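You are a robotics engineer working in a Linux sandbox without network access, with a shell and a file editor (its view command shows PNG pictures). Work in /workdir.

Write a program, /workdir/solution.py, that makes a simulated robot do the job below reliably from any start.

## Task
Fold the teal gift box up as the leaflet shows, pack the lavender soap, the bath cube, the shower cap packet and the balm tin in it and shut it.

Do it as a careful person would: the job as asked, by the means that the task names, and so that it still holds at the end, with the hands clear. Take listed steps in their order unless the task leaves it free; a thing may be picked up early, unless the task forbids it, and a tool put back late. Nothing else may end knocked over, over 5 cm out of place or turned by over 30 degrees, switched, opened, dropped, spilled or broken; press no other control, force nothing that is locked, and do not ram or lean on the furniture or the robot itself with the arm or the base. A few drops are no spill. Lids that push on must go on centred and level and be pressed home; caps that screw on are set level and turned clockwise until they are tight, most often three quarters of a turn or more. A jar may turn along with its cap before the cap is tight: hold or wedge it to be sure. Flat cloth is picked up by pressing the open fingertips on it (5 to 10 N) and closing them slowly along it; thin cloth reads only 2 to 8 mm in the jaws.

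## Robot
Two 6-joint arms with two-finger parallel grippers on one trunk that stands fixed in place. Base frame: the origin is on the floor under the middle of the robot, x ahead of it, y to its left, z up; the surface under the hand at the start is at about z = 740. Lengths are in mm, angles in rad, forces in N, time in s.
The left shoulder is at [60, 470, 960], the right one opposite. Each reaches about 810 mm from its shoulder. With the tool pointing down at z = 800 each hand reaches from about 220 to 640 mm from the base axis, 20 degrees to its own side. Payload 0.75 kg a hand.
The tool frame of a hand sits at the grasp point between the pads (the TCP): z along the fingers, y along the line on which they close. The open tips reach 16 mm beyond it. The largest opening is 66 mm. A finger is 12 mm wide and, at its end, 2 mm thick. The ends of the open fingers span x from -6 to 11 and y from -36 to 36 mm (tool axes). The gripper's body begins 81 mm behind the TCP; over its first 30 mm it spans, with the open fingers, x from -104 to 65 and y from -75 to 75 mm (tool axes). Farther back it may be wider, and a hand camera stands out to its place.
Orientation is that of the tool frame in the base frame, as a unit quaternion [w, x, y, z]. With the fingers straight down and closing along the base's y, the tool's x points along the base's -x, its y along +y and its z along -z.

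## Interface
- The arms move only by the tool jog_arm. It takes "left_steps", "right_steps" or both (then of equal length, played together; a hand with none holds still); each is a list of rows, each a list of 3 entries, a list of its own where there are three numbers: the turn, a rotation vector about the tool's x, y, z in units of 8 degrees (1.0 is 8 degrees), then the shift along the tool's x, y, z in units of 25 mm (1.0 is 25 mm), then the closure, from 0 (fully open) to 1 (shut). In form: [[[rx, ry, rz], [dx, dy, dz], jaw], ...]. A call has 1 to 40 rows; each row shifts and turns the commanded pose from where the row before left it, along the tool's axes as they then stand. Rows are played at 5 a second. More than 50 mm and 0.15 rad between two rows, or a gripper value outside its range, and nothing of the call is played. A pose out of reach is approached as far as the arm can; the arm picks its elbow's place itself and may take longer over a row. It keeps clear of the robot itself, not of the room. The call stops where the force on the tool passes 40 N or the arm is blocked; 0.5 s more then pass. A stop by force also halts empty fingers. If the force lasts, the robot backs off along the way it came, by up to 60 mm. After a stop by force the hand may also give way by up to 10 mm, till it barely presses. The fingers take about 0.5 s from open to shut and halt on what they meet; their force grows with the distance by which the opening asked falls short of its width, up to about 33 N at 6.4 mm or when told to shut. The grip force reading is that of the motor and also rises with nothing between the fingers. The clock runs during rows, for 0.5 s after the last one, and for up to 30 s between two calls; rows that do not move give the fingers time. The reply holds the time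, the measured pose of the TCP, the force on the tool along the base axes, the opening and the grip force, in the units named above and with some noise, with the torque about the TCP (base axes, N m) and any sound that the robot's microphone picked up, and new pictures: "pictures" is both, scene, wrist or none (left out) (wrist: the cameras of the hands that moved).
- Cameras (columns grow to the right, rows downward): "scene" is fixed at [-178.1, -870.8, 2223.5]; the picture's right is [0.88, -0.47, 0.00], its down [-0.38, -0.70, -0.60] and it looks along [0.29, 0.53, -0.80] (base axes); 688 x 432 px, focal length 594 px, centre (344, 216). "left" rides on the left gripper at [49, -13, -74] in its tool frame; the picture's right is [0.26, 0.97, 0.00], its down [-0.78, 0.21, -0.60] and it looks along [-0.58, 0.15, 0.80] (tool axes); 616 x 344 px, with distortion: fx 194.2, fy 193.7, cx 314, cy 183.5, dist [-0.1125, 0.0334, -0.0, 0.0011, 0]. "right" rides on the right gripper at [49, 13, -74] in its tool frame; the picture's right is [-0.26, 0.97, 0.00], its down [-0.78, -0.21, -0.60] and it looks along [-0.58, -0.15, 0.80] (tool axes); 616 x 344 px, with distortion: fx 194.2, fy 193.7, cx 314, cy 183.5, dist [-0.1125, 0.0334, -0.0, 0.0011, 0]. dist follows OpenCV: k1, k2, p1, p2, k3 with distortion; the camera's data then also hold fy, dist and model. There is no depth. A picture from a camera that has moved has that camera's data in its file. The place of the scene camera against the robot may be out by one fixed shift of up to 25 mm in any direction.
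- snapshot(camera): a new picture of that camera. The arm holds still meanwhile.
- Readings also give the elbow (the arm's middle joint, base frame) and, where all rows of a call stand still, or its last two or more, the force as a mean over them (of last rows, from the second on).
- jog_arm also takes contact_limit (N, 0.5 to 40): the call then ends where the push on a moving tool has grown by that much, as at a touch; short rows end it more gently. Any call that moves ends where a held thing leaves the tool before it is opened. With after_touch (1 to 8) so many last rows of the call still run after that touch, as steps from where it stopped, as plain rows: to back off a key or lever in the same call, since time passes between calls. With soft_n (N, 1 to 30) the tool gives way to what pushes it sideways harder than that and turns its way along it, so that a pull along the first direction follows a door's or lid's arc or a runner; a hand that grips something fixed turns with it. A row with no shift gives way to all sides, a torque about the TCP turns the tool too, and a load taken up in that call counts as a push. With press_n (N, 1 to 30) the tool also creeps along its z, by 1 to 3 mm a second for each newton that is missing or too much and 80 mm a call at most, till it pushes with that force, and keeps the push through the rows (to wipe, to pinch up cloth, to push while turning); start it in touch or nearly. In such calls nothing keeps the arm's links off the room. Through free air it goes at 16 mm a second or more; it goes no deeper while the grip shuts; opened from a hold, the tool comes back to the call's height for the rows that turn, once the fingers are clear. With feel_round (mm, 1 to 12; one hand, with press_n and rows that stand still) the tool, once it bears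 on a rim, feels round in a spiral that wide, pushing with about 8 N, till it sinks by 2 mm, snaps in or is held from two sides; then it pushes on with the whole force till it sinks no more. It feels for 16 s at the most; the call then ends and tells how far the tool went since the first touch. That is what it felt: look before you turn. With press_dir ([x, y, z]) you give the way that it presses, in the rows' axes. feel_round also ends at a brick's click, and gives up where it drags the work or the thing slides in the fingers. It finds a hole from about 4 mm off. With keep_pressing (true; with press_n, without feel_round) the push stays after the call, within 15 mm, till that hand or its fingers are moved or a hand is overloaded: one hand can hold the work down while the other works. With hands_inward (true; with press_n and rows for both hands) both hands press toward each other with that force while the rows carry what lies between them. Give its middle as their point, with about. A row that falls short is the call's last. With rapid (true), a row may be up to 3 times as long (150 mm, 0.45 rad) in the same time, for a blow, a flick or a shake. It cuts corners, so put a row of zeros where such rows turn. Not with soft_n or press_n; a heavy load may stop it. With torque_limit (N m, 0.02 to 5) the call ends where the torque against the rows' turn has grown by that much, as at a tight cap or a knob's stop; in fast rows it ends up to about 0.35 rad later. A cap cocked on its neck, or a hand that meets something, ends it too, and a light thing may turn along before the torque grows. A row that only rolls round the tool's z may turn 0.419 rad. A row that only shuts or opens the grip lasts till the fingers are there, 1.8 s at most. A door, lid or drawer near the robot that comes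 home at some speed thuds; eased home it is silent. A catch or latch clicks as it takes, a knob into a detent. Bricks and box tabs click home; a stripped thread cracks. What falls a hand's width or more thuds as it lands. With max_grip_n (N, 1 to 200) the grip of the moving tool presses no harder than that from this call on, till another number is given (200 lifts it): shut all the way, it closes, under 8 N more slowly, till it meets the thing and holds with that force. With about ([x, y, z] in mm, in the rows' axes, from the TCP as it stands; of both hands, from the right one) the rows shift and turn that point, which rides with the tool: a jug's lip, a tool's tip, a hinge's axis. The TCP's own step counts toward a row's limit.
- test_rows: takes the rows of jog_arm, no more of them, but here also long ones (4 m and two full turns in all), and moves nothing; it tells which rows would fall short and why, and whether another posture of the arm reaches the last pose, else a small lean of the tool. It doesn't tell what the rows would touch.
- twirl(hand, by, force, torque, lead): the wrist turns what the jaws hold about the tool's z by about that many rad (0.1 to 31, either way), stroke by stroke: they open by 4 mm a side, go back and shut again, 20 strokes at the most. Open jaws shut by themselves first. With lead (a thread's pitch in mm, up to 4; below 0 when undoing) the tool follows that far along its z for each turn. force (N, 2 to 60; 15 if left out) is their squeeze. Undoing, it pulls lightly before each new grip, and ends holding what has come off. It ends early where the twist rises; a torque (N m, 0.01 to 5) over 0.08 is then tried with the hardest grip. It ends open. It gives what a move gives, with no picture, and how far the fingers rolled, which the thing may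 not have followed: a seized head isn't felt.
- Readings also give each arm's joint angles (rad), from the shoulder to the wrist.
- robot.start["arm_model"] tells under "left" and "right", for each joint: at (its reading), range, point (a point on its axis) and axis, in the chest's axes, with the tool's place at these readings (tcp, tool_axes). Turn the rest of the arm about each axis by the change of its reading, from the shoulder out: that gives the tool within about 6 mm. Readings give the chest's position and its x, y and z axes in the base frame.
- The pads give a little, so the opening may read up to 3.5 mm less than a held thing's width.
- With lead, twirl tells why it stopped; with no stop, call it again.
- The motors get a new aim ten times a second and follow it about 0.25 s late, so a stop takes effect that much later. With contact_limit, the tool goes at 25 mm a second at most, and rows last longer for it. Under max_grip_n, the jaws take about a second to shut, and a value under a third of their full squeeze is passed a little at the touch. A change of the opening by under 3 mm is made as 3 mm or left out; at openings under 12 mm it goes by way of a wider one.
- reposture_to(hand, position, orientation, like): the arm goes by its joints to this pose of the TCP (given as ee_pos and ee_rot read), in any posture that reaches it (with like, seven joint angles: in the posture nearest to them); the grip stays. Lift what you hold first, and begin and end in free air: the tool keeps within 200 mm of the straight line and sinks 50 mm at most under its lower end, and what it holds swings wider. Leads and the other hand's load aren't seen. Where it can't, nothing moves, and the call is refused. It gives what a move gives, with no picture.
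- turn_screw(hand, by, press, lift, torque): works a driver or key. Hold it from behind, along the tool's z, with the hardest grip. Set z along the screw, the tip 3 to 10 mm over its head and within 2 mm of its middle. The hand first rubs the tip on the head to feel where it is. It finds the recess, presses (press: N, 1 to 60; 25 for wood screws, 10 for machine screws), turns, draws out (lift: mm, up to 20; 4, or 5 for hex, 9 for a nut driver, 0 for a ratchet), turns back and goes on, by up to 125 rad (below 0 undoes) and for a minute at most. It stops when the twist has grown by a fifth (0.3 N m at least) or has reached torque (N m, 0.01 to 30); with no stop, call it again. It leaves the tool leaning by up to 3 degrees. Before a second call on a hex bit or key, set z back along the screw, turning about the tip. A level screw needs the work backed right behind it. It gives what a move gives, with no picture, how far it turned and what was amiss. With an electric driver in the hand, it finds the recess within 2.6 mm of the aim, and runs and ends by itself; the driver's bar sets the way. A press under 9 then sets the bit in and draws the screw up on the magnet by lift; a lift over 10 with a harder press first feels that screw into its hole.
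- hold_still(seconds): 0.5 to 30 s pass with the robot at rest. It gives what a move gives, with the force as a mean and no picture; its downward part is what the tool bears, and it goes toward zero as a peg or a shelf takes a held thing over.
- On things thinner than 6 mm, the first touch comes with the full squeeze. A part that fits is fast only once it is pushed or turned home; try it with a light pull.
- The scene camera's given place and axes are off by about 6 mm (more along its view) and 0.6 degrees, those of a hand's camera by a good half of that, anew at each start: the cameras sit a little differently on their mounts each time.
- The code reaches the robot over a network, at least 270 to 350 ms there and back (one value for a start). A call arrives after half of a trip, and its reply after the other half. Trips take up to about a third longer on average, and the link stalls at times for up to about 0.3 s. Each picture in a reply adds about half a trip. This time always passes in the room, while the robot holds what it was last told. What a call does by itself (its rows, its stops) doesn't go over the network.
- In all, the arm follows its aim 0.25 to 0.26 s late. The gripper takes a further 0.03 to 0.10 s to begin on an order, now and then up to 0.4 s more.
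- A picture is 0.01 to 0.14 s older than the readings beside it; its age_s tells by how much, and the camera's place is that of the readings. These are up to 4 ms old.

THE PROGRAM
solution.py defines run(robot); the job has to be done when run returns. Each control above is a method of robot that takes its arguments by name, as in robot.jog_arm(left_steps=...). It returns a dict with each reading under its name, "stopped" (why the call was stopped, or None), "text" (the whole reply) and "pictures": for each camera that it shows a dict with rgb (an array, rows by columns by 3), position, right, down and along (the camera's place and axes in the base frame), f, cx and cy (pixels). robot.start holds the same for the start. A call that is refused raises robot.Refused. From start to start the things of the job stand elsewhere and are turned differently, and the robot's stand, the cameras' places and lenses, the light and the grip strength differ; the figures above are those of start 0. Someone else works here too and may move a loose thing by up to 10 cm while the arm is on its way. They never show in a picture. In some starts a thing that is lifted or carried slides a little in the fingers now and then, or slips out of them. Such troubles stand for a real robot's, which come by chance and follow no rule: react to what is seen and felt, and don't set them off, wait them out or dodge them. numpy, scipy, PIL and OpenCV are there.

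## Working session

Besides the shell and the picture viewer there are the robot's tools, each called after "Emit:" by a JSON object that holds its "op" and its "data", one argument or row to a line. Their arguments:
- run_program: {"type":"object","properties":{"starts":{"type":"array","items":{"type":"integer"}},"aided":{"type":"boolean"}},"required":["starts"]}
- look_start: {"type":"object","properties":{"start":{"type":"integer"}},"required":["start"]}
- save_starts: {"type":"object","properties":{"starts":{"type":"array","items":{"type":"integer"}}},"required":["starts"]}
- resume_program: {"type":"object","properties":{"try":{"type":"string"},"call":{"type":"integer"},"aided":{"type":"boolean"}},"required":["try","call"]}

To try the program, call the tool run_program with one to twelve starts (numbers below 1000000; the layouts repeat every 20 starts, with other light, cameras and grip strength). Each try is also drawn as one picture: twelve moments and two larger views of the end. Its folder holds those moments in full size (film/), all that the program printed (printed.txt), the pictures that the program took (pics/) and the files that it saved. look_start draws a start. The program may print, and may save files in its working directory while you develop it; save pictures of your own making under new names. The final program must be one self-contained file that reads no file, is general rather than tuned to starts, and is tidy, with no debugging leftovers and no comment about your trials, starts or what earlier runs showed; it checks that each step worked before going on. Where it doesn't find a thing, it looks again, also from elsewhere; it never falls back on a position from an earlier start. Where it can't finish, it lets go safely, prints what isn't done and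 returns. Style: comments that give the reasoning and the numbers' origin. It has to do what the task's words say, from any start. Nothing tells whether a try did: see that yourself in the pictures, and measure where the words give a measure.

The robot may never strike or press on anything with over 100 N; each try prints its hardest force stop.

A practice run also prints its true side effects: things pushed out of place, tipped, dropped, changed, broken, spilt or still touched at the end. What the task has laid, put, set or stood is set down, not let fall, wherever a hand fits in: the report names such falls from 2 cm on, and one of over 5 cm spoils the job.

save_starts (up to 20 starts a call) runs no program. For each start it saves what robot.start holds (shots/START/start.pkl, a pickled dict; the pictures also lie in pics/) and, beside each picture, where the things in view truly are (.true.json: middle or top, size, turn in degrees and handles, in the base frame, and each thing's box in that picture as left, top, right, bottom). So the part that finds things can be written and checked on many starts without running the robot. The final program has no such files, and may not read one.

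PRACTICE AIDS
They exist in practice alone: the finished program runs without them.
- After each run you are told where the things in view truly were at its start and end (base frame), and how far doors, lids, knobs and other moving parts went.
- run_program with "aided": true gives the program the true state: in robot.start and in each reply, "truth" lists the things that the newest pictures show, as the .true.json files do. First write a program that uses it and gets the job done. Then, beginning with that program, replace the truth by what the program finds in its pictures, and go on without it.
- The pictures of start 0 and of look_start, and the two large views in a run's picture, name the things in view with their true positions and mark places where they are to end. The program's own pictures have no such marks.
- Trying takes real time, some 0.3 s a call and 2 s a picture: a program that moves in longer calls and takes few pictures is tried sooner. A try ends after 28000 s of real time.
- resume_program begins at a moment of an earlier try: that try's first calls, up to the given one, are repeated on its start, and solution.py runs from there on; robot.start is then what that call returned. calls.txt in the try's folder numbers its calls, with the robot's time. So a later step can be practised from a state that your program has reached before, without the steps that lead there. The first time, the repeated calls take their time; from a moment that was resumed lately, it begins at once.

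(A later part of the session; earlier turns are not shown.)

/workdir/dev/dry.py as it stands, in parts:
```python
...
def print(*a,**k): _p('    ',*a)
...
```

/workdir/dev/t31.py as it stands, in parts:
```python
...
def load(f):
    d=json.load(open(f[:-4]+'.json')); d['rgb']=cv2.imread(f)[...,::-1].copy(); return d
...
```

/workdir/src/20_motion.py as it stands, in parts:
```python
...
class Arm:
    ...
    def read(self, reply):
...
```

```bash
cd /workdir; sed -i '/pickle.dumps(S.items/d; s/S.items\[.cube.\]/S.items["bath cube"]/' dev/t36.py; python3 dev/t36.py
```

```text
{'lavender soap': array([517., 380., 740.]), 'balm tin': array([273., 344., 740.]), 'shower cap packet': array([ 539., -451.,  740.]), 'bath cube': array([ 411., -510.,  740.])}
bath cube [ 411. -510.  740.] 0.0 [364. 103. 742.] [-0.8 -0.2 -0.2  1.2  1.2 -4.6]
0 0 1 -93 room -inf True [np.float64(73.0), np.float64(-13.0)]
0 0 1 87 room -inf True [np.float64(73.0), np.float64(-13.0)]
0 0 -1 -93 room -inf True [np.float64(73.0), np.float64(-13.0)]
0 0 -1 87 room -inf True [np.float64(73.0), np.float64(-13.0)]
0 90 1 -93 room -inf True [np.float64(55.7), np.float64(-13.0)]
0 90 1 87 room -inf True [np.float64(55.7), np.float64(-13.0)]
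0 90 -1 -93 room -inf True [np.float64(55.7), np.float64(-13.0)]
0 90 -1 87 room -inf True [np.float64(55.7), np.float64(-13.0)]
0 180 1 -93 room -inf True [np.float64(73.0), np.float64(-13.0)]
0 180 1 87 room -inf True [np.float64(73.0), np.float64(-13.0)]
0 180 -1 -93 room -inf True [np.float64(73.0), np.float64(-13.0)]
0 180 -1 87 room -inf True [np.float64(73.0), np.float64(-13.0)]
0 270 1 -93 room -inf True [np.float64(55.7), np.float64(-13.0)]
0 270 1 87 room -inf True [np.float64(55.7), np.float64(-13.0)]
0 270 -1 -93 room -inf True [np.float64(55.7), np.float64(-13.0)]
0 270 -1 87 room -inf True [np.float64(55.7), np.float64(-13.0)]
12 0 1 -93 room -inf True [np.float64(83.1), np.float64(-5.0)]
12 0 1 87 room -0.54 True [np.float64(83.1), np.float64(-13.0)]
12 0 -1 -93 room -inf True [np.float64(83.1), np.float64(-5.0)]
12 0 -1 87 room -inf True [np.float64(83.1), np.float64(-13.0)]
12 90 1 -93 room -inf True [np.float64(60.5), np.float64(-5.0)]
12 90 1 87 room -0.54 True [np.float64(60.5), np.float64(-13.0)]
12 90 -1 -93 room -inf True [np.float64(60.5), np.float64(-5.0)]
12 90 -1 87 room -inf True [np.float64(60.5), np.float64(-13.0)]
12 180 1 -93 room -inf True [np.float64(64.4), np.float64(-5.0)]
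12 180 1 87 room -0.54 True [np.float64(64.4), np.float64(-13.0)]
12 180 -1 -93 room -inf True [np.float64(58.4), np.float64(-5.0)]
12 180 -1 87 room -inf True [np.float64(58.4), np.float64(-13.0)]
12 270 1 -93 room -inf True [np.float64(52.7), np.float64(-5.0)]
12 270 1 87 room -0.54 True [np.float64(52.7), np.float64(-13.0)]
12 270 -1 -93 room -inf True [np.float64(52.7), np.float64(-5.0)]
12 270 -1 87 room -inf True [np.float64(52.7), np.float64(-13.0)]
22 0 1 -93 room -inf True [np.float64(91.4), np.float64(-11.9)]
22 0 1 87 room -0.03 True [np.float64(91.4), np.float64(-13.0)]
22 0 -1 -93 room -inf True [np.float64(91.4), np.float64(-11.9)]
22 0 -1 87 room 0.49 True [np.float64(91.4), np.float64(-13.0)]
22 90 1 -93 room -inf True [np.float64(65.0), np.float64(-11.9)]
22 90 1 87 room 0.44 True [np.float64(65.0), np.float64(-13.0)]
22 90 -1 -93 room -inf True [np.float64(65.0), np.float64(-11.9)]
22 90 -1 87 room 0.49 True [np.float64(65.0), np.float64(-13.0)]
22 180 1 -93 room -inf True [np.float64(48.1), np.float64(-11.9)]
22 180 1 87 room 0.44 True [np.float64(48.1), np.float64(-13.0)]
22 180 -1 -93 room -inf True [np.float64(41.8), np.float64(-11.9)]
22 180 -1 87 room -0.08 True [np.float64(41.8), np.float64(-13.0)]
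22 270 1 -93 room -inf True [np.float64(51.1), np.float64(-11.9)]
22 270 1 87 room -0.62 True [np.float64(51.1), np.float64(-13.0)]
22 270 -1 -93 room -inf True [np.float64(51.1), np.float64(-11.9)]
22 270 -1 87 room 0.49 True [np.float64(51.1), np.float64(-13.0)]
32 0 1 -93 room -inf True [np.float64(94.6), np.float64(-13.2)]
32 0 1 87 room 0.23 True [np.float64(94.6), np.float64(-11.6)]
32 0 -1 -93 room -inf True [np.float64(94.6), np.float64(-13.2)]
32 0 -1 87 room 0.31 True [np.float64(94.6), np.float64(-11.6)]
32 90 1 -93 room -inf True [np.float64(69.9), np.float64(-13.2)]
32 90 1 87 room 0.68 True [np.float64(69.9), np.float64(-11.6)]
32 90 -1 -93 room -inf True [np.float64(69.9), np.float64(-13.2)]
32 90 -1 87 room 0.68 True [np.float64(69.9), np.float64(-11.6)]
32 180 1 -93 room -inf True [np.float64(25.7), np.float64(-13.2)]
32 180 1 87 room 0.68 True [np.float64(25.7), np.float64(-11.6)]
32 180 -1 -93 room -inf True [np.float64(25.3), np.float64(-13.2)]
32 180 -1 87 room -0.07 True [np.float64(25.3), np.float64(-11.6)]
32 270 1 -93 room -inf True [np.float64(50.4), np.float64(-13.2)]
32 270 1 87 room -0.86 True [np.float64(50.4), np.float64(-11.6)]
32 270 -1 -93 room -inf True [np.float64(50.4), np.float64(-13.2)]
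32 270 -1 87 room 0.58 True [np.float64(50.4), np.float64(-11.6)]
```

```bash
cd /workdir; cat src/70_fold.py
```

```text
# --------------------------------------------------------------------------
# Ways to work the card.  It springs back, so a panel that is to stand square
# has to be folded far over and held there.
# --------------------------------------------------------------------------
KEPT, DWELL = 0.59, 12.0    # share of a fold that this card keeps, once it has been held for so many seconds
PRESS = 20.0                # N on the tip that holds the card; it must not slide under a pinch of half that
LEVEL = -deg(CARD / OPEN)   # roll of a hand with one tip on the card and one on the table
WIDTHS = {'side': 52, 'flap': 44.4, 'top': 56}      # from the crease to the free edge


def pinched_at(tips, fingers, camera_side):
    """The pose, in the flat blank's frame, of a hand that has the card between its tips."""
    R = tool_axes(fingers, camera_side)
    return frame(R, np.r_[tips, CARD / 2] - R @ TIP)


class Crease:
    """A crease that lies on the table, and the poses of a hand that works across it at `place` along it."""

    def __init__(self, box, name, arm, place, lean):
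        _, point, axis, _ = PANELS[name]
        self.width = WIDTHS[name.rstrip('+-')]
        along = np.abs(axis)
        R = box.pose[:3, :3]
        self.hinge = apply(box.pose, point * (1 - along) + along * place)
        self.axis, self.out = R @ axis, R @ np.cross(UP, axis)
        self.axes = leaning(lean, self.axis * np.sign(self.axis @ (SHOULDER[arm.name] - self.hinge)))

    def radial(self, angle):
        return self.out * np.cos(rad(angle)) + UP * np.sin(rad(angle))

    def foot(self, inset):
        """The place on the card, `inset` behind the crease, where the inner fingertip stands."""
        return self.hinge - self.out * inset + UP * CARD / 2

    def pinch(self, inset, roll, width):
        """The hand rolled the way the panel folds; its 2 mm thick tip then stands on its outer corner."""
        return tips_at(rotm(self.axis * rad(roll)) @ self.axes, self.foot(inset) + UP * 1.8 * np.sin(rad(roll)),
                       self.out, width)

    def pushing(self, angle, gap=0.0):
        """The open hand upright, its outer finger 13 mm over the panel's edge and `gap` off it."""
        tip = self.hinge + self.radial(angle) * self.width - self.radial(max(angle, 90)) * 13
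        tip += self.radial(max(angle, 90) - 90) * (CARD / 2 + gap)
        tip[2] = max(tip[2], TABLE_Z + 3)
        return tips_at(self.axes, tip, -self.out, OPEN)

    def across(self, T):
        return T[:3, 1] * np.sign(T[:3, 1] @ self.out)

    def roll_of(self, T):
        return deg(np.arcsin(self.across(T)[2]))


class Folder(Station):
    def take_sides(self):
        """One hand works the box's front and the other its lid, whichever way round the blank lies."""
        lid_left = self.box.pose[1, 1] > 0
        self.front, self.back = (self.arms[h] for h in (HANDS[::-1] if lid_left else HANDS))
        self.near = -1 if lid_left else 1       # sign of the box's x on the robot's side

    def named(self, part, near):
        return part + ('+' if (self.near > 0) == near else '-')

    @property
    def backward(self):
        return self.box.pose[:3, 1]

    def pinch_move(self, path, force):
        """A panel that flips over feels to the robot like a thing lost from the grip; that is no reason to stop."""
        try:
            self.play(path, max_grip_n=force)
        except Stopped:
            if 'left the tool' not in (self.reply['stopped'] or ''):
                raise
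            self.play(Path(self.other(path.arm)).wait(1))       # the other hand presses again

    # -- holding and sliding the blank ------------------------------------------
    def press_on(self, arm, T, opening, press):
        self.go_over(arm, shifted(T, UP * 6), opening)
        self.play(Path(arm).to(T, rows=2).to(push=-UP * press, rows=3))

    def hold(self, arm, x, y, lean=40, press=14.0, opening=OPEN):
        """Both fingertips on the card at (x, y) of the box; the hand leans to its own side."""
        R = leaning(lean, self.backward * (1 if arm is self.back else -1))
        self.press_on(arm, tips_at(R, apply(self.box.pose, (x, y, CARD))), opening, press)

    def hold_floor(self, arm, opening):
        """In the tray.  Shut, the hand leans clear of the rising lid; open, its two tips keep the box from turning."""
        if opening:
            self.press_on(arm, self.at_end(-1, -opening / 2, CARD, 90, opening), opening, 20)
        else:
            self.press_on(arm, self.at_end(-1, -5, CARD, 72, 0), 0, 14)

    def hold_wall(self, arm, grip, press):
        """Grip the finished front wall near the robot's end, leaning out of the lid's way.  A hard grip would lever the tabs out."""
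        T = self.box.pose @ tips_at(leaning(42, (self.near, 0, 0)), (54 * self.near, -77, 37))
        self.go_over(arm, shifted(T, UP * 35), 30)
        self.play(Path(arm).to(T).to(opening=0, rows=5).to(push=-UP * press, rows=2), max_grip_n=grip)

    def drag(self, goal):
        """Slide the blank under both hands.  They are told of the table's friction, about 0.4 of their push.

        The tips grip little better than the table, so they stand far apart, and the one it turns about presses lightly."""
        start = self.box.pose
        aside = np.clip(apply(start, (0, 245, 0))[0] - 340, -60, 0) * self.near      # off the robot's own platform
        places = {self.front: (0, -115), self.back: (aside, 245)}
        ways = [np.linalg.norm(apply(goal, (*place, 0)) - apply(start, (*place, 0))) for place in places.values()]
        n, paths = int(max(ways) / 8) + 2, []
        self.park(*places)
        for (arm, place), way in zip(places.items(), ways):
            press = 3 + 8 * (way / max(ways)) ** 2
            self.hold(arm, *place, 20, press)
            path = Path(arm)
            for u in np.arange(1, n + 1) / n:
                T = blend(start, goal, u) @ inv(start) @ arm.goal
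                path.to(T, push=press * (0.4 * unit(T[:3, 3] - path.end[0][:3, 3]) - UP), rows=1)
            paths.append(self.rise(path.to(push=-press * UP, rows=1)))
        self.play(*paths)
        self.box = self.box.but(pose=goal)

    def slide_tray(self, goal):
        """Once the front wall is locked, it serves as a handle."""
        arm, start = self.front, self.box.pose
        self.park(self.back)
        self.hold_wall(arm, 8, 0)
        poses = [blend(start, goal, u) @ inv(start) @ arm.goal for u in np.linspace(0, 1, 6)]
        path = Path(arm).through(poses, 40).wait(2).to(opening=30, rows=3)
        self.play(path.by(UP * 35))
        self.box = self.box.but(pose=goal)

    def bring(self, x, y, within=12):
        """The box square to the robot, `y` toward the hand that works its front: both hands reach little past the middle."""
        goal = on_table(x, y * self.front.side, np.pi if self.near > 0 else 0)
        for _ in range(5):
            distance, angle = apart(self.box.pose, goal)
            if distance < within and angle < rad(within / 3):
                return
            (self.slide_tray if self.box.angles['top'] > 80 else self.drag)(goal)
            self.see(self.front)
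        raise Failed('the box would not slide')

    # -- creases that lie on the table --------------------------------------------
    def lift_from_flat(self, arm, c, bias):
        """Pinch between the panel's edge and a tip pressed on the card behind the crease, and roll the hand.

        The 2 mm edge is only met if both tips stand firm, so the roll is set by its reading first."""
        inset, roll = OPEN - 5 - c.width, LEVEL - 0.5
        self.go_over(arm, shifted(c.pinch(inset, roll, OPEN), UP * 6), OPEN)
        self.settle(arm)
        self.play(Path(arm).to(c.pinch(inset, roll, OPEN), rows=2).to(push=-PRESS * UP, rows=3))
        for _ in range(2):
            miss = LEVEL + bias - c.roll_of(arm.pose)
            if abs(miss) > 0.3:
                roll = np.clip(roll + 1.3 * miss, LEVEL - 3, LEVEL + 3)
                self.play(Path(arm).to(c.pinch(inset, roll, OPEN), rows=1))
        span = inset + c.width
        self.pinch_move(Path(arm).to(c.pinch(inset, roll, span), opening=span - 8, rows=3), 7)
        if arm.width > span - 6:
            span = arm.width
            path = Path(arm).to(c.pinch(inset, 9, span), 50, span - 10, push=-PRESS * UP, at=c.foot(inset))
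            self.pinch_move(path.to(c.pinch(inset, 36, span - 4), 100, span - 16), 7)
        # Open with the inner tip in its place, and lift the fingers off before the hand rolls back.
        T = shifted(arm.goal, c.across(arm.goal) * (OPEN - arm.width) / 2)
        path = Path(arm).to(T, opening=OPEN, rows=int((OPEN - arm.width) / 15) + 2).to(push=0, rows=2)
        path.by(UP * 5, rows=1).by(UP * 22 - c.out * 8, speed=100)
        self.play(path.to(shifted(c.pinch(25, 0, OPEN), UP * (TRAVEL_Z - TABLE_Z)), speed=150), max_grip_n=200)

    def sweep(self, arm, c, angle, peak):
        """Carry a panel whose edge is off the table on to `peak`, with one finger that follows the edge's arc."""
        self.go_over(arm, c.pushing(angle, 9), OPEN)
        path = Path(arm)
        for a in np.linspace(angle, peak, int((peak - angle) / 9) + 2):
            # The crease resists with about 2 N at the edge, and the soft arm has to be told so.
            path.to(c.pushing(a), push=c.radial(max(a, 90) + 90) * (1 + a / 90), speed=45)
        self.play(path)
        self.wait(DWELL)
        path = Path(arm)
        for a in np.linspace(peak, 100, 5):
            path.to(c.pushing(a, 1), push=0, speed=80)
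        self.play(self.rise(path.to(c.pushing(90, 20), speed=80)))

    # -- panels that stand clear of the table ---------------------------------------
    def course(self, panel, grasp, *states):
        """Poses of a hand that has `grasp` on a panel while the creases go from state to state."""
        poses, last = [], {**self.box.angles, **states[0]}
        for state in states:
            new = {**last, **state}
            for u in np.linspace(0, 1, int(sum(abs(new[n] - last[n]) for n in new) / 8) + 2)[1:]:
                poses.append(self.box.but({n: last[n] + (new[n] - last[n]) * u for n in new}).frames()[panel] @ grasp)
            last = new
        return poses

    def bend(self, arm, name, grasp, peak, rest, opening=44, run_in=35):
        """Take a panel by its faces, turn the hand till the creases are at `peak`, and let go where they come to `rest`."""
        there = self.course(name, grasp, {}, peak)
        self.go_over(arm, shifted(there[0], -there[0][:3, 2] * run_in), opening)
        self.play(Path(arm).to(there[0]).to(opening=0, rows=3), max_grip_n=200)
        self.play(Path(arm).through(there, 140))
        self.wait(DWELL)
        path = Path(arm).through(self.course(name, grasp, peak, rest), 140).to(opening=34, rows=3)
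        self.play(path.by(-path.end[0][:3, 2] * 50, speed=80))

    def twist_ear(self, arm, name, peak):
        """The hand leans so that its wrist is on the crease's axis and need not travel."""
        s, end = (1 if name[-1] == '+' else -1), (1 if name[4] == 'b' else -1)
        grasps = [pinched_at((s * 131, end * 112), (-s, end * 0.15, 0), (0, flip, 0)) for flip in (1, -1)]
        # An ear that was bent back asks more roll than the wrist has; the closing jaws then bring it the first bit.
        for _ in range(5):
            rooms = [joint_room(arm, self.course(name, grasp, {}, {name: peak})) for grasp in grasps]
            if max(rooms) > 0.03:
                break
            self.box = self.box.but({name: self.box.angles[name] + 6})
        grasp = grasps[np.argmax(rooms)]
        self.bend(arm, name, grasp, {name: peak}, {name: KEPT * peak}, opening=34)

    def squeeze(self, arm, name):
        """One finger lies behind the lid; the other carries a half-folded wing over and presses it flat."""
        _, point, axis, _ = PANELS[name]
        hinge, out = np.array([point[0], 245, point[2]]), np.cross(UP, axis)
        lid, R = self.box.frames()['lid'], tool_axes((-0.1 * out[0], -1, 0), out)

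        def at(angle, gap=0.0):
            """The upper finger meets the wing 35 mm from its crease."""
            high, slack = 35 * np.sin(rad(angle)) + 1, np.interp(angle, (90, 140), (12, 2))
            tips = hinge + out * (35 * np.cos(rad(angle)) + 2 + gap) + UP * (high - slack) / 2
            return lid @ frame(R, tips - R @ TIP), high + slack

        angle = self.box.angles[name]
        T, width = at(angle, 20)
        self.go_over(arm, shifted(T, -T[:3, 2] * 40), width)
        self.settle(arm, within=2)
        path = Path(arm).to(T)
        for a in np.linspace(angle, 145, 12):
            T, width = at(a)
            path.to(T, 40, width, push=-lid[:3, :3] @ out * 3 * np.clip((a - angle) / 50, 0, 1))
        self.pinch_move(path, 200)
        self.pinch_move(Path(arm).to(at(180)[0], opening=0, push=0, rows=4), 200)
        self.wait(DWELL / 3)        # pressed flat, it keeps more than enough
        path = Path(arm)
        for a in np.linspace(160, 90, 6):
            T, width = at(a)
            path.to(T, 40, width, push=0)
        self.play(path.to(at(90, 12)[0]).by(-T[:3, 2] * 110, 90))       # out beyond the flap's end

    # -- the end walls ----------------------------------------------------------------
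    def at_end(self, end, y, z, slope, width, x=0.0, slant=0.0):
        """The hand from the front (end -1) or the back (1), `slope` degrees down, its lower fingertip at (y, z) of the box."""
        R = tool_axes((slant, -end * np.cos(rad(slope)), -np.sin(rad(slope))), (self.near, 0, 0))
        return self.box.pose @ tips_at(R, (x, y, z), (0, -end, 1), width)

    def raise_wall(self, arm, last, peak, dwell):
        """Slip a finger under the raised edge of the `last` panel and carry all up to the floor's crease along."""
        end = 1 if last == 'flap' else -1
        _, y, z = apply(inv(self.box.pose) @ self.box.frames()[last], (0, end * np.abs(PANELS[last][3][:, 1]).max(), 0))
        radius, angle = np.hypot(abs(y) - 79.5, z), deg(np.arctan2(z, abs(y) - 79.5))

        def at(a, r):
            return self.at_end(end, end * (79.5 + r * np.cos(rad(a))), r * np.sin(rad(a)), 40, OPEN)

        self.go_over(arm, self.at_end(end, y + end * 10, max(z - 22, 3), 40, OPEN), OPEN)
        path = Path(arm).to(self.at_end(end, y - end * 13, max(z - 18, 3), 40, OPEN), speed=40)
        for a in np.linspace(angle + 2, peak, 16):
            # The crease resists with about 140 N mm.
            push = self.box.pose[:3, :3] @ (0, -end * np.sin(rad(a)), np.cos(rad(a))) * 140 / radius
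            path.to(at(a, radius - np.interp(a, (0, 40, 90), (15, 20, 22))), push=push, speed=60)
        self.play(path)
        self.wait(dwell)
        path = Path(arm).to(push=0, rows=1).through([at(a, radius - 22) for a in np.linspace(peak, 30, 6)], 80)
        self.play(path.to(at(30, radius + 25), speed=80))

    def nutcracker(self, front, top, inner):
        """Pose and opening with the upper tip on the inner wall's outside and the lower one on the front wall's.

        The free edge must stay beyond the upper tip: on the pad it would stick."""
        frames = Box(np.eye(4), {'front': front, 'top': top, 'inner': inner}).frames()
        upper = apply(frames['inner'], (0, -172, 0))
        slope = max(front + (top + inner) / 2 - 90, 30)
        closing = np.array([0, np.sin(rad(slope)), np.cos(rad(slope))])
        normal = frames['front'][:3, 2]
        width = (upper - apply(frames['front'], (0, -100, 0))) @ normal / (closing @ normal)
        width = np.interp(front, (45, 58), (46, width))
        return self.at_end(-1, *(upper - closing * width)[1:], slope, width, -66 * self.near, 0.21 * self.near), width

    def roll_front(self, arm):
        """Push the front wall upright with the lower finger and roll the inner wall over with the upper one.

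        The inner wall stays high until the front stands, or it would drag the ears in."""
        state = np.minimum([self.box.angles[n] for n in ('front', 'top', 'inner')], (50, 6, 86))
        T, width = self.nutcracker(*state)
        self.go_over(arm, shifted(T, -self.backward * 25), width)
        path = Path(arm).to(T)
        for goal in ((58, 6, 86), (72, 6, 80), (91, 6, 74), (90, 8, 105), (89, 15, 135), (89, 55, 125)):
            for now in np.linspace(state, goal, 6)[1:]:
                T, width = self.nutcracker(*now)
                path.to(T, 50, width - 1)
            state = goal
            if goal[0] > 80:
                self.pinch_move(path, 15)
                path = Path(arm)
        self.pinch_move(Path(arm).to(opening=0, rows=3), 200)

    def press_tabs(self, clamp, arm):
        """The narrow top only folds flat, and drives the tabs home, under the level side of a finger."""
        self.play(self.rise(Path(arm)))
        wall = apply(inv(self.box.pose) @ clamp.pose, TIP)[1]
        at = apply(self.box.pose, (42 * self.near, wall + 1, 55.5))

        def lying(lean):
            R = self.box.pose[:3, :3] @ tool_axes((0, -np.sin(rad(lean)), -np.cos(rad(lean))), (0.14 * self.near, 0, -1))
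            return frame(R, at - R @ (11.5, 0, 0))

        T = lying(78)
        self.play(Path(arm).swing(shifted(T, self.backward * 60 + UP * 75), 10)
                  .to(shifted(T, self.backward * 10 + UP * 45), 90).to(shifted(T, UP * 10)), learn=True)
        self.play(Path(arm).to(T, push=-UP * 8, at=at, rows=2))
        self.pinch_move(Path(clamp).wait(2), 6)
        with suppress(Stopped):     # with the joints' friction on top, the push can reach the robot's own limit
            for lean, force in ((78, 16), (78, 22), (81, 23), (84, 24), (86, 25)):
                if self.heard.count('click') < 2:
                    self.play(Path(arm).to(lying(lean), push=-UP * force, at=at, rows=3))
        if 'click' in self.heard:
            self.box = self.box.but({'front': 89, 'top': 87, 'inner': 93, 'ear_f+': 90, 'ear_f-': 90})
        self.play(Path(clamp).to(opening=24 if 'click' in self.heard else 60, rows=2), max_grip_n=200)
        self.play(self.rise(Path(clamp)))
        self.play(Path(arm).to(push=0, rows=4).by(UP * 40).by(self.backward * 60 + UP * 35, 90))

    # -- the lid --------------------------------------------------------------------------
    def behind_lid(self, back, lid):
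        """Pose with the shut fingers' tips on the lid's outside: near its end while it is low, then halfway down."""
        total = back + lid
        along = np.interp(total, (45, 110), (272, 220))
        R = leaning(np.interp(total, (10, 60, 140), (54, 75, 65)), self.backward)
        return tips_at(R, apply(self.box.but({'back': back, 'lid': lid}).frames()['lid'], (0, along, 0)))

    def push_lid(self, arm, peak):
        """The back wall comes up till the ears stop it; only then does the lid's own crease fold."""
        back, lid = max(self.box.angles['back'] - 9, 4), self.box.angles['lid']
        self.go_over(arm, shifted(self.behind_lid(back, lid), self.backward * 40), 0)
        path = Path(arm).through([self.behind_lid(b, lid) for b in np.linspace(back, 90, 12)], 70)
        self.play(path.through([self.behind_lid(90, a) for a in np.linspace(lid, peak, 8)], 50))

    def at_corner(self, lid, flap):
        """Pose and opening with the upper tip on the lid and the lower one on the flap, till that one has to leave the wall room."""
        def on(panel, y, lid):
            return apply(Box(np.eye(4), {'back': 90, 'lid': lid, 'flap': flap}).frames()[panel], (0, y, 0))[1:]

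        upper, lower = on('lid', 262, lid), on('flap', 310, min(lid, 76))
        lower += (np.array([-79, 55]) - lower) * np.clip((lid - 76) / 14, 0, 1)
        width = np.linalg.norm(upper - lower)
        return self.at_end(-1, *lower, deg(np.arctan2(*(upper - lower))), width), width

    def tuck_in(self, arm, stop):
        """One hand takes the lid's corner and bends the flap in as it goes down; the other backs the box up.

        The flap's edge only passes inside the front wall from 99 degrees on."""
        lid, flap = np.clip(self.box.angles['lid'] + 6, 40, 58), min(self.box.angles['flap'], 90)
        T, width = self.at_corner(lid, flap - 5)
        self.go_over(arm, shifted(T, UP * 45 - self.backward * 50), width)
        self.play(Path(arm).to(shifted(T, UP * 40)).to(T, 30))
        behind = tips_at(leaning(45, self.backward), apply(self.box.pose, (0, 82, 38)))
        self.play(Path(stop).by(self.backward * 95).to(shifted(behind, self.backward * 25)).to(behind, 30))
        path = Path(arm)
        for a, f in ((60, flap + 10), (68, 110), (76, 110), (83, 110), (90, 110)):
            T, width = self.at_corner(a, f)
            path.to(T, 25, width, push=-UP)
        self.pinch_move(path, 200)
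        self.play(Path(arm).to(push=-UP * 8, rows=3))
        self.wait(DWELL)
        self.play(self.rise(Path(arm)), self.rise(Path(stop)))
```

```bash
cd /workdir; for r in 059_start140 059_start230; do echo == $r; sed -n '/mark earbN/,/mark inner/p' runs/$r/trace.txt | cut -c1-220; done; for r in runs/059*; do echo $r; grep -v "spot\|mark" $r/trace.txt | grep "STOP\|REACH\|MISHAP" | cut -c1-200 | head -8; grep -c "(!" $r/trace.txt; done
```

```text
== 059_start140
== mark earbN call 264 t 855.8
[275]#30 v2 395,63,178 
[290]#31 v3 395,60,178 inner:9
[296]#32 v2 395,60,178 front:43 inner:12
== mark front call 297 t 957.3
[306]#33 v2 395,60,178 inner:69(!67) front:35
   STOP 314 stopped in row 11 (left hand): the held thing left the tool; the commanded pose is now the measured one
   SOUND 327 click, click
[331]#34 v2 396,62,179 front:90 top:0(!88) inner:69(!92)
== mark inner call 332 t 1070.8
== 059_start230
== mark earbN call 281 t 895.7
[292]#36 v2 395,59,178 !off [-6.9 -0.3] tilt 0 
[306]#37 v3 395,55,179 !off [-6.   0.4] tilt 0 inner:8
[319]#38 v3 394,54,178 !off [-6.7 -0. ] tilt 0 inner:13
[325]#39 v2 395,54,179 !off [-5.6 -0.5] tilt 0 front:42 inner:15
== mark front call 326 t 1030.4
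[335]#40 v2 397,54,179 !off [-5.9  0.1] tilt 0 inner:70(!66) front:33
   STOP 343 stopped in row 11 (left hand): the held thing left the tool; the commanded pose is now the measured one
   SOUND 356 click, click
[360]#41 v2 396,52,179 !off [-7.6 -0.6] tilt 0 front:89 top:0(!88) inner:70(!91)
== mark inner call 361 t 1140.8
runs/059_start140
   STOP 314 stopped in row 11 (left hand): the held thing left the tool; the commanded pose is now the measured one
   MISHAP 450
   MISHAP 464
   MISHAP 479
   MISHAP 494
   MISHAP 512
   MISHAP 526
   MISHAP 544
23
runs/059_start154
   STOP 312 stopped in row 12 (left hand): the held thing left the tool; the commanded pose is now the measured one
   STOP 408 stopped in row 18 (right hand): the held thing left the tool; the commanded pose is now the measured one
1
runs/059_start176
   STOP 320 stopped in row 11 (left hand): the held thing left the tool; the commanded pose is now the measured one
   STOP 394 stopped in row 19 (right hand): the held thing left the tool; the commanded pose is now the measured one
2
runs/059_start197
   STOP 268 stopped in row 7 (right hand): the force on the tool passed its limit at 40 N (the readings are from after the
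   MISHAP 268
   STOP 333 stopped in row 12 (left hand): the held thing left the tool; the commanded pose is now the measured one
12
runs/059_start218
   STOP 284 stopped in row 13 (left hand): the held thing left the tool; the commanded pose is now the measured one
   MISHAP 500
7
runs/059_start230
   STOP 343 stopped in row 11 (left hand): the held thing left the tool; the commanded pose is now the measured one
   STOP 439 stopped in row 20 (right hand): the held thing left the tool; the commanded pose is now the measured one
   MISHAP 498
   MISHAP 511
   MISHAP 524
   MISHAP 537
   MISHAP 550
   MISHAP 563
24
```

```bash
cd /workdir; cat dev/moves.py; for r in 059_start140 059_start230 059_start154; do python3 dev/moves.py runs/$r press_tabs; grep SOUND runs/$r/trace.txt; done; grep -h -B0 "SOUND" runs/05[0-9]*/trace.txt | wc -l
```

```text
import pickle,sys,numpy as np
np.set_printoptions(precision=0,suppress=True,linewidth=200)
for run in sys.argv[1:2]:
    M=pickle.load(open(run+'/log.pkl','rb'))['moves']
    for m in M:
        if len(sys.argv)>2 and not any(w in m['who'] for w in sys.argv[2:]): continue
        print(m['n'],m['hand'][0],'/'.join(m['who'][:2]),'q',np.degrees(m['want']),'err',(m['got']-m['want'])*1000,'way',m['way'],'miss',m['miss'],'F',m['load'][:3],'w%.0f'%m['width'][0])
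318 r press_tabs/inner_wall_in q [ 41.  30. 100.  55.  34. -86.] err [ -6. -18.  -2.  24.   6. -28.] way [-1. -1.  1. -1.  1.  1.] miss [ 3.  2. 12.] F [0. 0. 0.] w16
319 r press_tabs/inner_wall_in q [  56.   59.   75.  126.   41. -131.] err [ -6. -22.  -6. -10.  -1.   4.] way [ 1.  1. -1.  1.  1. -1.] miss [ 5.  1. 16.] F [0. 0. 0.] w11
320 r press_tabs/inner_wall_in q [  56.   60.   74.  127.   42. -132.] err [ -3. -19.   3. -54. -28.  -3.] way [ 1.  1. -1.  1.  1. -1.] miss [ 0. -1.  3.] F [ 0.  0. -8.] w10
321 l press_tabs/inner_wall_in q [-35.  55.  57.  -9.  78. -27.] err [  5. -14.  -5.  -3.  -3.   8.] way [-1.  1.  1. -1. -1.  1.] miss [ 5. -1.  9.] F [0. 0. 0.] w6
322 r press_tabs/inner_wall_in q [  56.   60.   74.  127.   42. -132.] err [  -3.  -24.   -3. -109.  -51.  -14.] way [ 1.  1. -1.  1.  1. -0.] miss [-1. -1.  1.] F [  0.   0. -16.] w11
323 r press_tabs/inner_wall_in q [  56.   60.   74.  127.   42. -132.] err [  -2.  -33.    3. -137.  -72.  -12.] way [1. 1. 1. 1. 1. 1.] miss [-1. -3. -1.] F [  0.   0. -22.] w11
324 r press_tabs/inner_wall_in q [  55.   62.   74.  130.   45. -135.] err [  -4.  -38.    4. -146.  -83.  -12.] way [-0.  1. -1.  1.  1. -1.] miss [-2. -2. -1.] F [  0.   0. -23.] w11
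325 r press_tabs/inner_wall_in q [  55.   63.   74.  132.   48. -137.] err [  -8.  -40.    6. -151.  -85.  -11.] way [ 0.  1. -1.  1.  1. -1.] miss [-1. -3. -2.] F [  0.   0. -24.] w11
326 r press_tabs/inner_wall_in q [  55.   64.   73.  134.   50. -139.] err [  -8.  -45.   10. -153.  -95.  -14.] way [ 1.  1. -1.  1.  1. -1.] miss [-2. -2. -2.] F [  0.   0. -25.] w11
327 l press_tabs/inner_wall_in q [-35.  55.  57.  -9.  78. -27.] err [  1. -15.  -2.  -3.   1.   3.] way [-1.  1.  1. -1.  1. -1.] miss [ 3. -2.  8.] F [0. 0. 0.] w60
328 l press_tabs/inner_wall_in q [-35.  49.  54.  -9.  87. -29.] err [  1. -18.  -3.   1.  -2.  -2.] way [-0. -1. -1.  1.  1. -1.] miss [ 3. -1. 10.] F [0. 0. 0.] w60
329 r press_tabs/inner_wall_in q [  51.   46.   94.  131.   54. -139.] err [  1. -19.   2.   3.  -0.  -2.] way [-1. -1.  1. -1.  1. -1.] miss [ 0.  1. 11.] F [0. 0. 0.] w11
   SOUND 327 click, click
347 r press_tabs/inner_wall_in q [ 38.  29. 101.  61.  34. -93.] err [  1. -19.  -0.  13.   2. -11.] way [-1. -1.  1. -1.  1.  1.] miss [ 1.  3. 11.] F [0. 0. 0.] w16
348 r press_tabs/inner_wall_in q [  52.   57.   77.  131.   43. -137.] err [ -1. -21.  -7.  -1.   0.  -1.] way [ 1.  1. -1.  1.  1. -1.] miss [ 3.  3. 16.] F [0. 0. 0.] w10
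349 r press_tabs/inner_wall_in q [  52.   59.   77.  131.   43. -138.] err [ -1. -14.  -2. -59. -24.  -8.] way [ 0.  1. -1.  1.  1. -1.] miss [-2. -0.  1.] F [ 0.  0. -8.] w10
350 l press_tabs/inner_wall_in q [-37.  56.  55.  -8.  76. -33.] err [  1. -21.  -2.   1.  -7.  -1.] way [-0.  1.  1. -1. -0.  1.] miss [ 5. -3. 11.] F [0. 0. 0.] w6
351 r press_tabs/inner_wall_in q [  52.   59.   77.  131.   43. -138.] err [  -2.  -23.   -1. -108.  -49.  -15.] way [0. 1. 1. 1. 1. 1.] miss [-2. -1. -0.] F [  0.   0. -16.] w10
352 r press_tabs/inner_wall_in q [  52.   59.   77.  131.   43. -138.] err [  -0.  -29.   -0. -134.  -70.  -20.] way [1. 1. 1. 1. 1. 1.] miss [-3. -2. -2.] F [  0.   0. -22.] w11
353 r press_tabs/inner_wall_in q [  52.   60.   76.  134.   46. -140.] err [  -3.  -38.    3. -153.  -83.  -12.] way [-1.  1. -1.  1.  1. -1.] miss [-3. -2. -2.] F [  0.   0. -23.] w11
354 r press_tabs/inner_wall_in q [  52.   61.   76.  137.   50. -143.] err [  -5.  -42.    6. -153.  -94.  -15.] way [ 0.  1. -1.  1.  1. -1.] miss [-3. -2. -3.] F [  0.   0. -24.] w11
355 r press_tabs/inner_wall_in q [  52.   62.   76.  138.   52. -144.] err [  -8.  -42.    5. -160.  -93.  -15.] way [ 1.  1. -1.  1.  1. -1.] miss [-3. -2. -3.] F [  0.   0. -25.] w10
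356 l press_tabs/inner_wall_in q [-37.  56.  55.  -8.  76. -33.] err [ -0. -20.   4.   3.  -4.  -1.] way [ 1.  1.  1. -1.  1.  1.] miss [ 3. -1.  9.] F [0. 0. 0.] w60
357 l press_tabs/inner_wall_in q [-37.  50.  52.  -7.  85. -34.] err [  1. -21.   0.  -0.  -5.  -2.] way [ 1. -1. -1. -0.  1. -1.] miss [ 3. -2. 11.] F [0. 0. 0.] w60
358 r press_tabs/inner_wall_in q [  48.   45.   95.  135.   56. -144.] err [  1. -16.  -2.   7.   2.  -9.] way [-1. -1.  1. -1.  1. -1.] miss [ 1.  2. 11.] F [0. 0. 0.] w10
   SOUND 356 click, click
316 r press_tabs/inner_wall_in q [ 40.  30.  99.  53.  36. -94.] err [ -2. -20.  -2.  16.   1. -10.] way [-1. -1.  1. -1.  1.  1.] miss [ 3.  2. 12.] F [0. 0. 0.] w16
317 r press_tabs/inner_wall_in q [  55.   58.   76.  123.   43. -137.] err [ -3. -23.  -4.  -1.  -1.  -1.] way [ 1.  1. -1.  1.  1. -1.] miss [ 4.  2. 17.] F [0. 0. 0.] w10
318 r press_tabs/inner_wall_in q [  55.   60.   75.  124.   44. -138.] err [  1. -16.  -1. -45. -24. -14.] way [ 1.  1. -1.  1.  1. -1.] miss [-1.  1.  4.] F [ 0.  0. -8.] w9
319 l press_tabs/inner_wall_in q [-37.  55.  56.  -8.  77. -37.] err [ -0. -16.  -1.   4.  -3.  -5.] way [-1.  1.  1.  1. -1.  0.] miss [ 3. -2.  8.] F [0. 0. 0.] w6
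320 r press_tabs/inner_wall_in q [  55.   60.   75.  124.   44. -138.] err [  -1.  -26.   -1. -103.  -49.  -21.] way [-0.  1.  1.  1.  1.  1.] miss [-2. -1.  1.] F [  0.   0. -16.] w10
321 r press_tabs/inner_wall_in q [  55.   60.   75.  124.   44. -138.] err [   0.  -31.   -0. -136.  -72.  -28.] way [1. 1. 0. 1. 1. 1.] miss [-2. -2. -1.] F [  0.   0. -22.] w10
322 r press_tabs/inner_wall_in q [  55.   61.   75.  127.   47. -140.] err [  -3.  -38.    3. -151.  -82.  -22.] way [-1.  1. -1.  1.  1. -1.] miss [-3. -2. -1.] F [  0.   0. -23.] w10
323 r press_tabs/inner_wall_in q [  55.   62.   74.  130.   50. -143.] err [  -6.  -43.    5. -160.  -89.  -21.] way [ 0.  1. -1.  1.  1. -1.] miss [-3. -2. -2.] F [  0.   0. -24.] w10
324 l press_tabs/inner_wall_in q [-37.  55.  56.  -8.  77. -37.] err [ -1. -14. -15.   0.  10.  -0.] way [ 1.  1.  1. -1. -0.  1.] miss [ 4. -3. 12.] F [0. 0. 0.] w24
325 l press_tabs/inner_wall_in q [-37.  49.  53.  -8.  86. -39.] err [ -1. -18.  -8.   5.   4.  -2.] way [ 1. -1. -1.  1.  1. -1.] miss [ 3. -2. 12.] F [0. 0. 0.] w24
326 r press_tabs/inner_wall_in q [  50.   45.   94.  126.   54. -142.] err [ -2. -15.  -4.  -1.   6.  -5.] way [-1. -1.  1. -1.  1. -1.] miss [ 2.  1. 11.] F [0. 0. 0.] w10
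   SOUND 323 click, click
33
```

```bash
cd /workdir; cat dev/common.py dev/full.py
```

```text
import pickle,time,sys
np.set_printoptions(precision=1,suppress=True,linewidth=200)
SHORT={'front wall':'front','wall top':'top','inner wall':'inner','back wall':'back','lid':'lid','lid flap':'flap','right side':'side+','left side':'side-','right front ear':'ear_f+','left front ear':'ear_f-','right back ear':'ear_b+','left back ear':'ear_b-','right lid wing':'wing+','left lid wing':'wing-'}
def tr(*a):
    with open('trace.txt','a') as f: print(*a,file=f)
class Spy:
    """passes calls on and logs pictures with the truth"""
    def __init__(s,robot): s.r=robot; s.start=robot.start; s.Refused=robot.Refused; s.truth={}; s.n=0
    def __getattr__(s,k):
        def f(**kw):
            r=getattr(s.r,k)(**kw); s.n+=1
            if r.get('pictures'):
                for t in r.get('truth',[]): s.truth[t['name']]=t
            if r.get('heard'): tr('   SOUND',s.n,r['heard'])
            if r.get('stopped'): tr('   STOP',s.n,r['stopped'][:110])
            for key in r:
                if 'out of reach' in key: tr('   REACH',s.n,key,r[key])
            return r
        return f
LOG=dict(shots=[],marks={},moves=[])
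def err(a): return '%s err %s F %s w %.0f'%(a.name[0],a.pose[:3,3]-a.goal[:3,3],a.felt.round(),a.width)
def tangles(S): return {SHORT[n[14:]]:t['now'] for n,t in S.robot.truth.items() if 'now' in t}
def logv(S,tag,V,**more):
    LOG['shots'].append(dict(tag=tag,views=[dict(name=v.name,jpg=cv2.imencode('.png',v.rgb)[1],f=v.f,centre=v.centre,dist=v.dist,pose=v.pose) for v in V],truth=dict(S.robot.truth),ang=tangles(S),fit=(S.box.pose,dict(S.box.angles)),tools={h:(a.pose,a.width) for h,a in S.arms.items()},**more))
    return len(LOG['shots'])-1
_spot=spot_item
def spot_item(view,name,ground):
    it,m=_spot(view,name,ground); S=ground.__self__; t=S.robot.truth.get(name)
    if it is not None or view.name!='scene':
        k=logv(S,'item',[view],item=name)
        tr('   #%d spot'%k,name.split()[1],view.name,*([] if it is None else [it.place.round(),'m%.1f'%m,'SIDE'*int(it.size[2]>25)]+(['err',it.place[:2]-t['centre'][:2],'%.0f'%(deg(wrap((yaw_of(it.pose)-rad(t['yaw']))*it.ways))/it.ways)] if t else [])))
    return it,m
class Dev(Job):
    def mark(S,name):
        own={k:v for k,v in S.__dict__.items() if k not in('robot','arms','reply','box','front','back','items')}
        LOG['marks'][name]=pickle.dumps(dict(name=name,n=S.robot.n,arms={h:dict(a.__dict__) for h,a in S.arms.items()},self=own,box=(S.box.pose,S.box.angles),items={n:(i.pose,i.size) for n,i in S.items.items()}))
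        tr('== mark',name,'call',S.robot.n,'t',S.reply.get('t'))
    def restore(S):
        d=pickle.loads(RESUME); S.robot.n=d['n']
        for h,a in S.arms.items(): a.__dict__.update(d['arms'][h])
        S.__dict__.update(d['self']); S.box=Box(*d['box']); S.items={n:Item(n,*v) for n,v in d['items'].items()}; S.take_sides(); return d['name']
    def debug(S,tag,arm):
        S.robot.truth.clear(); k=logv(S,tag,S.look(arm.name)); b=S.robot.truth.get('teal gift box',{})
        tr('   [%d]#%d'%(S.robot.n,k),tag,err(arm),b.get('centre'),b.get('tilt') or '',' '.join('%s:%d'%(k,round(v)) for k,v in sorted(tangles(S).items()) if abs(v-S.box.angles[k])>2))
    def see(S,arm,expected=None):
        S.robot.truth.clear(); old=(S.box.pose,dict(S.box.angles)); V=Job.see(S,arm,expected); expected=expected or {}; T=tangles(S); A=S.box.angles; b=S.robot.truth.get('teal gift box')
        k=logv(S,'see '+next(iter(expected),''),V,box=old,expected=expected)
        pos='%.0f,%.0f,%.0f'%(*S.box.pose[:2,3],deg(yaw_of(S.box.pose)))
        if b:
            d=S.box.pose[:2,3]-b['centre'][:2]
            if np.abs(d).max()>3 or b.get('tilt'): pos+=' !off %s tilt %s'%(d,b.get('tilt'))
        tr('[%d]#%d v%d'%(S.robot.n,k,len(V)),pos,' '.join('%s:%.0f%s'%(n,A[n],'(!%.0f)'%T[n] if abs(T.get(n,A[n])-A[n])>2.5 else '') for n in list(expected)+[n for n in T if n not in expected and abs(T[n]-A[n])>5]))
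        return V
    def calibrate(S):
        Job.calibrate(S); b=S.robot.truth.get('teal gift box'); tr('calibrated',S.box.pose[:2,3],b and b['centre'],*[deg(a.offset) for h,a in S.arms.items()])
    def play(S,*paths,**k):
        rows=max(len(p.steps) for p in paths); plans=[S.aims(p,rows) for p in paths]; before=[(p.arm.q.copy(),p.arm.trim.copy()) for p in paths]
        Job.play(S,*paths,**k); f=sys._getframe(1); who=[]
        while len(who)<3 and f: who+=[f.f_code.co_name]*(f.f_code.co_name not in('play','pinch_move')); f=f.f_back
        for p,(aims,q,way),(q0,trim) in zip(paths,plans,before):
            a=p.arm; LOG['moves'].append(dict(n=S.robot.n,who=who,hand=a.name,q0=q0,want=q,got=a.q.copy(),way=way,trim=trim,lead=aims[-2][0],aim=aims[-1][0],free=k.get('learn',False),load=a.load,rows=len(p.steps),miss=a.pose[:3,3]-a.goal[:3,3],width=(a.width,a.opening),felt=a.felt,pose=a.pose))
    def regain_aim(S,a):
        q=a.q.copy(); was=a.aim_known; Job.regain_aim(S,a); LOG.setdefault('regain',[]).append((S.robot.n,a.name,was,a.q-q))
    def let_go(S): tr('   MISHAP',S.robot.n); Job.let_go(S)
NAMES_ST='ready clear sideF sideN earfF earfN earbF earbN front inner back wingF wingN flap pack shut'.split()
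def steps(robot,last='shut',cls=None):
    S=(cls or Dev)(Spy(robot)); done=S.restore() if RESUME else None
    try:
        for n,(lack,stage,creases) in zip(NAMES_ST,S.stages()):
            if done:
                done=None if n==done else done; continue
            if not S.finish(stage,creases): print('NOT DONE',lack); tr('NOT DONE',lack); S.let_go(); return
            S.wait(.5); S.mark(n)
            if n==last: break
        else: pass
        if last=='shut': S.park(S.front,S.back); print('done')
    finally: pickle.dump(LOG,open('log.pkl','wb'))
def run(robot): steps(robot)
```

```bash
cd /workdir; cat > dev/t37.py <<'EOF'
import pickle,glob,re,numpy as np
for run in sorted(glob.glob('runs/0[45][0-9]_*')):
    try: M=pickle.load(open(run+'/log.pkl','rb'))['moves']; txt=open(run+'/trace.txt').read()
    except Exception as e: continue
    P=[m for m in M if m['who'][0]=='press_tabs']
    if not P: continue
    snd={int(a):b for a,b in re.findall(r'SOUND (\d+) (.*)',txt)}
    print(run[5:].ljust(13),' '.join('%s%s%s'%(m['hand'][0],('%d'%-m['load'][2] if m['load'][2] else 'w%.0f'%m['width'][0]),'*'*snd.get(m['n'],'').count('click')) for m in P[2:]), [k for k in snd if k not in [m['n'] for m in P]])
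EOF
python3 dev/t37.py
```

```text
052_start1    r8 lw6 r16 r22 r24 r26** lw24 lw24 rw10 []
052_start2    r8 lw6 r16 r22** lw24 lw24 rw10 []
052_start3    r8 lw6 r16 r22** lw24 lw24 rw9 []
052_start5    r8 lw6 r16 r22 r24 r26** lw24 lw24 rw10 []
052_start7    l8 rw6 l16 l22** rw24 rw24 lw10 []
053_start111  r8 lw6 r16 r22** lw24 lw24 rw10 []
053_start133  r8 lw6 r16 r22** lw24 lw24 rw10 []
053_start24   r8 lw6 r16 r22** lw24 lw24 rw10 []
053_start48   r8 lw6 r16 r22 r24 r26** lw24 lw24 rw9 []
053_start69   r8 lw6 r16 r22** lw24 lw24 rw9 []
053_start90   r8 lw6 r16 r22 r24 rw16 rw9 r8 lw6 r16 r22 r24 r26 lw60 lw60 rw9 rw16 rw10 r8 lw6 r16 r22 r24 rw16 rw10 r8 lw6 r16 r22 r24 r26 lw60 lw60 rw10 rw16 rw9 r8 lw6 r16 r22 r24 r26 lw60 lw60 rw9 rw16 rw10 r8 lw6 r16 r22 r24 r26 lw60 lw60 rw10 rw16 rw10 r8 lw6 r16 r22 r24 r26 lw60 lw60 rw10 rw16 rw10 r8 lw6 r16 r22 r24 r26 lw60 lw60 rw10 rw16 rw10 r8 lw6 r16 r22 r24 r26 lw60 lw60 rw10 rw16 rw10 r8 lw6 r16 r22 r24 r26 lw60 lw60 rw10 rw16 rw10 r8 lw6 r16 r22 r24 r26 lw60 lw60 rw10 rw16 rw10 r8 lw6 r16 r22 r24 r26 lw60 lw60 rw10 rw16 rw10 r8 lw6 r16 r22 r24 rw16 rw10 r8 lw6 r16 r22 r24 r26 lw60 lw60 rw10 rw16 rw10 r8 lw6 r16 r22 r24 r26 lw60 lw60 rw10 rw16 rw10 r8 lw6 r16 r22 r24 rw16 rw10 r8 lw6 r16 r22 r24 r26 lw60 lw60 rw10 rw16 rw10 r8 lw6 r16 r22 r24 r26 lw60 lw60 rw10 rw16 rw10 r8 lw6 r16 r22 r24 r26 lw60 lw60 rw10 rw16 rw10 r8 lw6 r16 r22 r24 rw16 rw10 r8 lw6 r16 r22 r24 r26 lw60 lw60 rw10 rw16 rw10 r8 lw6 r16 r22 r24 [321]
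059_start140  r8 lw6 r16 r22 r23 r24 r25 lw60** lw60 rw11 []
059_start154  r8 lw6 r16 r22 r23 r24** lw24 lw24 rw10 []
059_start176  r8 lw6 r16 r22 r23 r24 r25** lw24 lw24 rw10 []
059_start197  r8 lw6 r16 r22 r23 r24** lw24 lw24 rw10 []
059_start218  r8 lw6 r16 r22 r23 r24** lw24 lw24 rw10 []
059_start230  r8 lw6 r16 r22 r23 r24 r25 lw60** lw60 rw10 []
```

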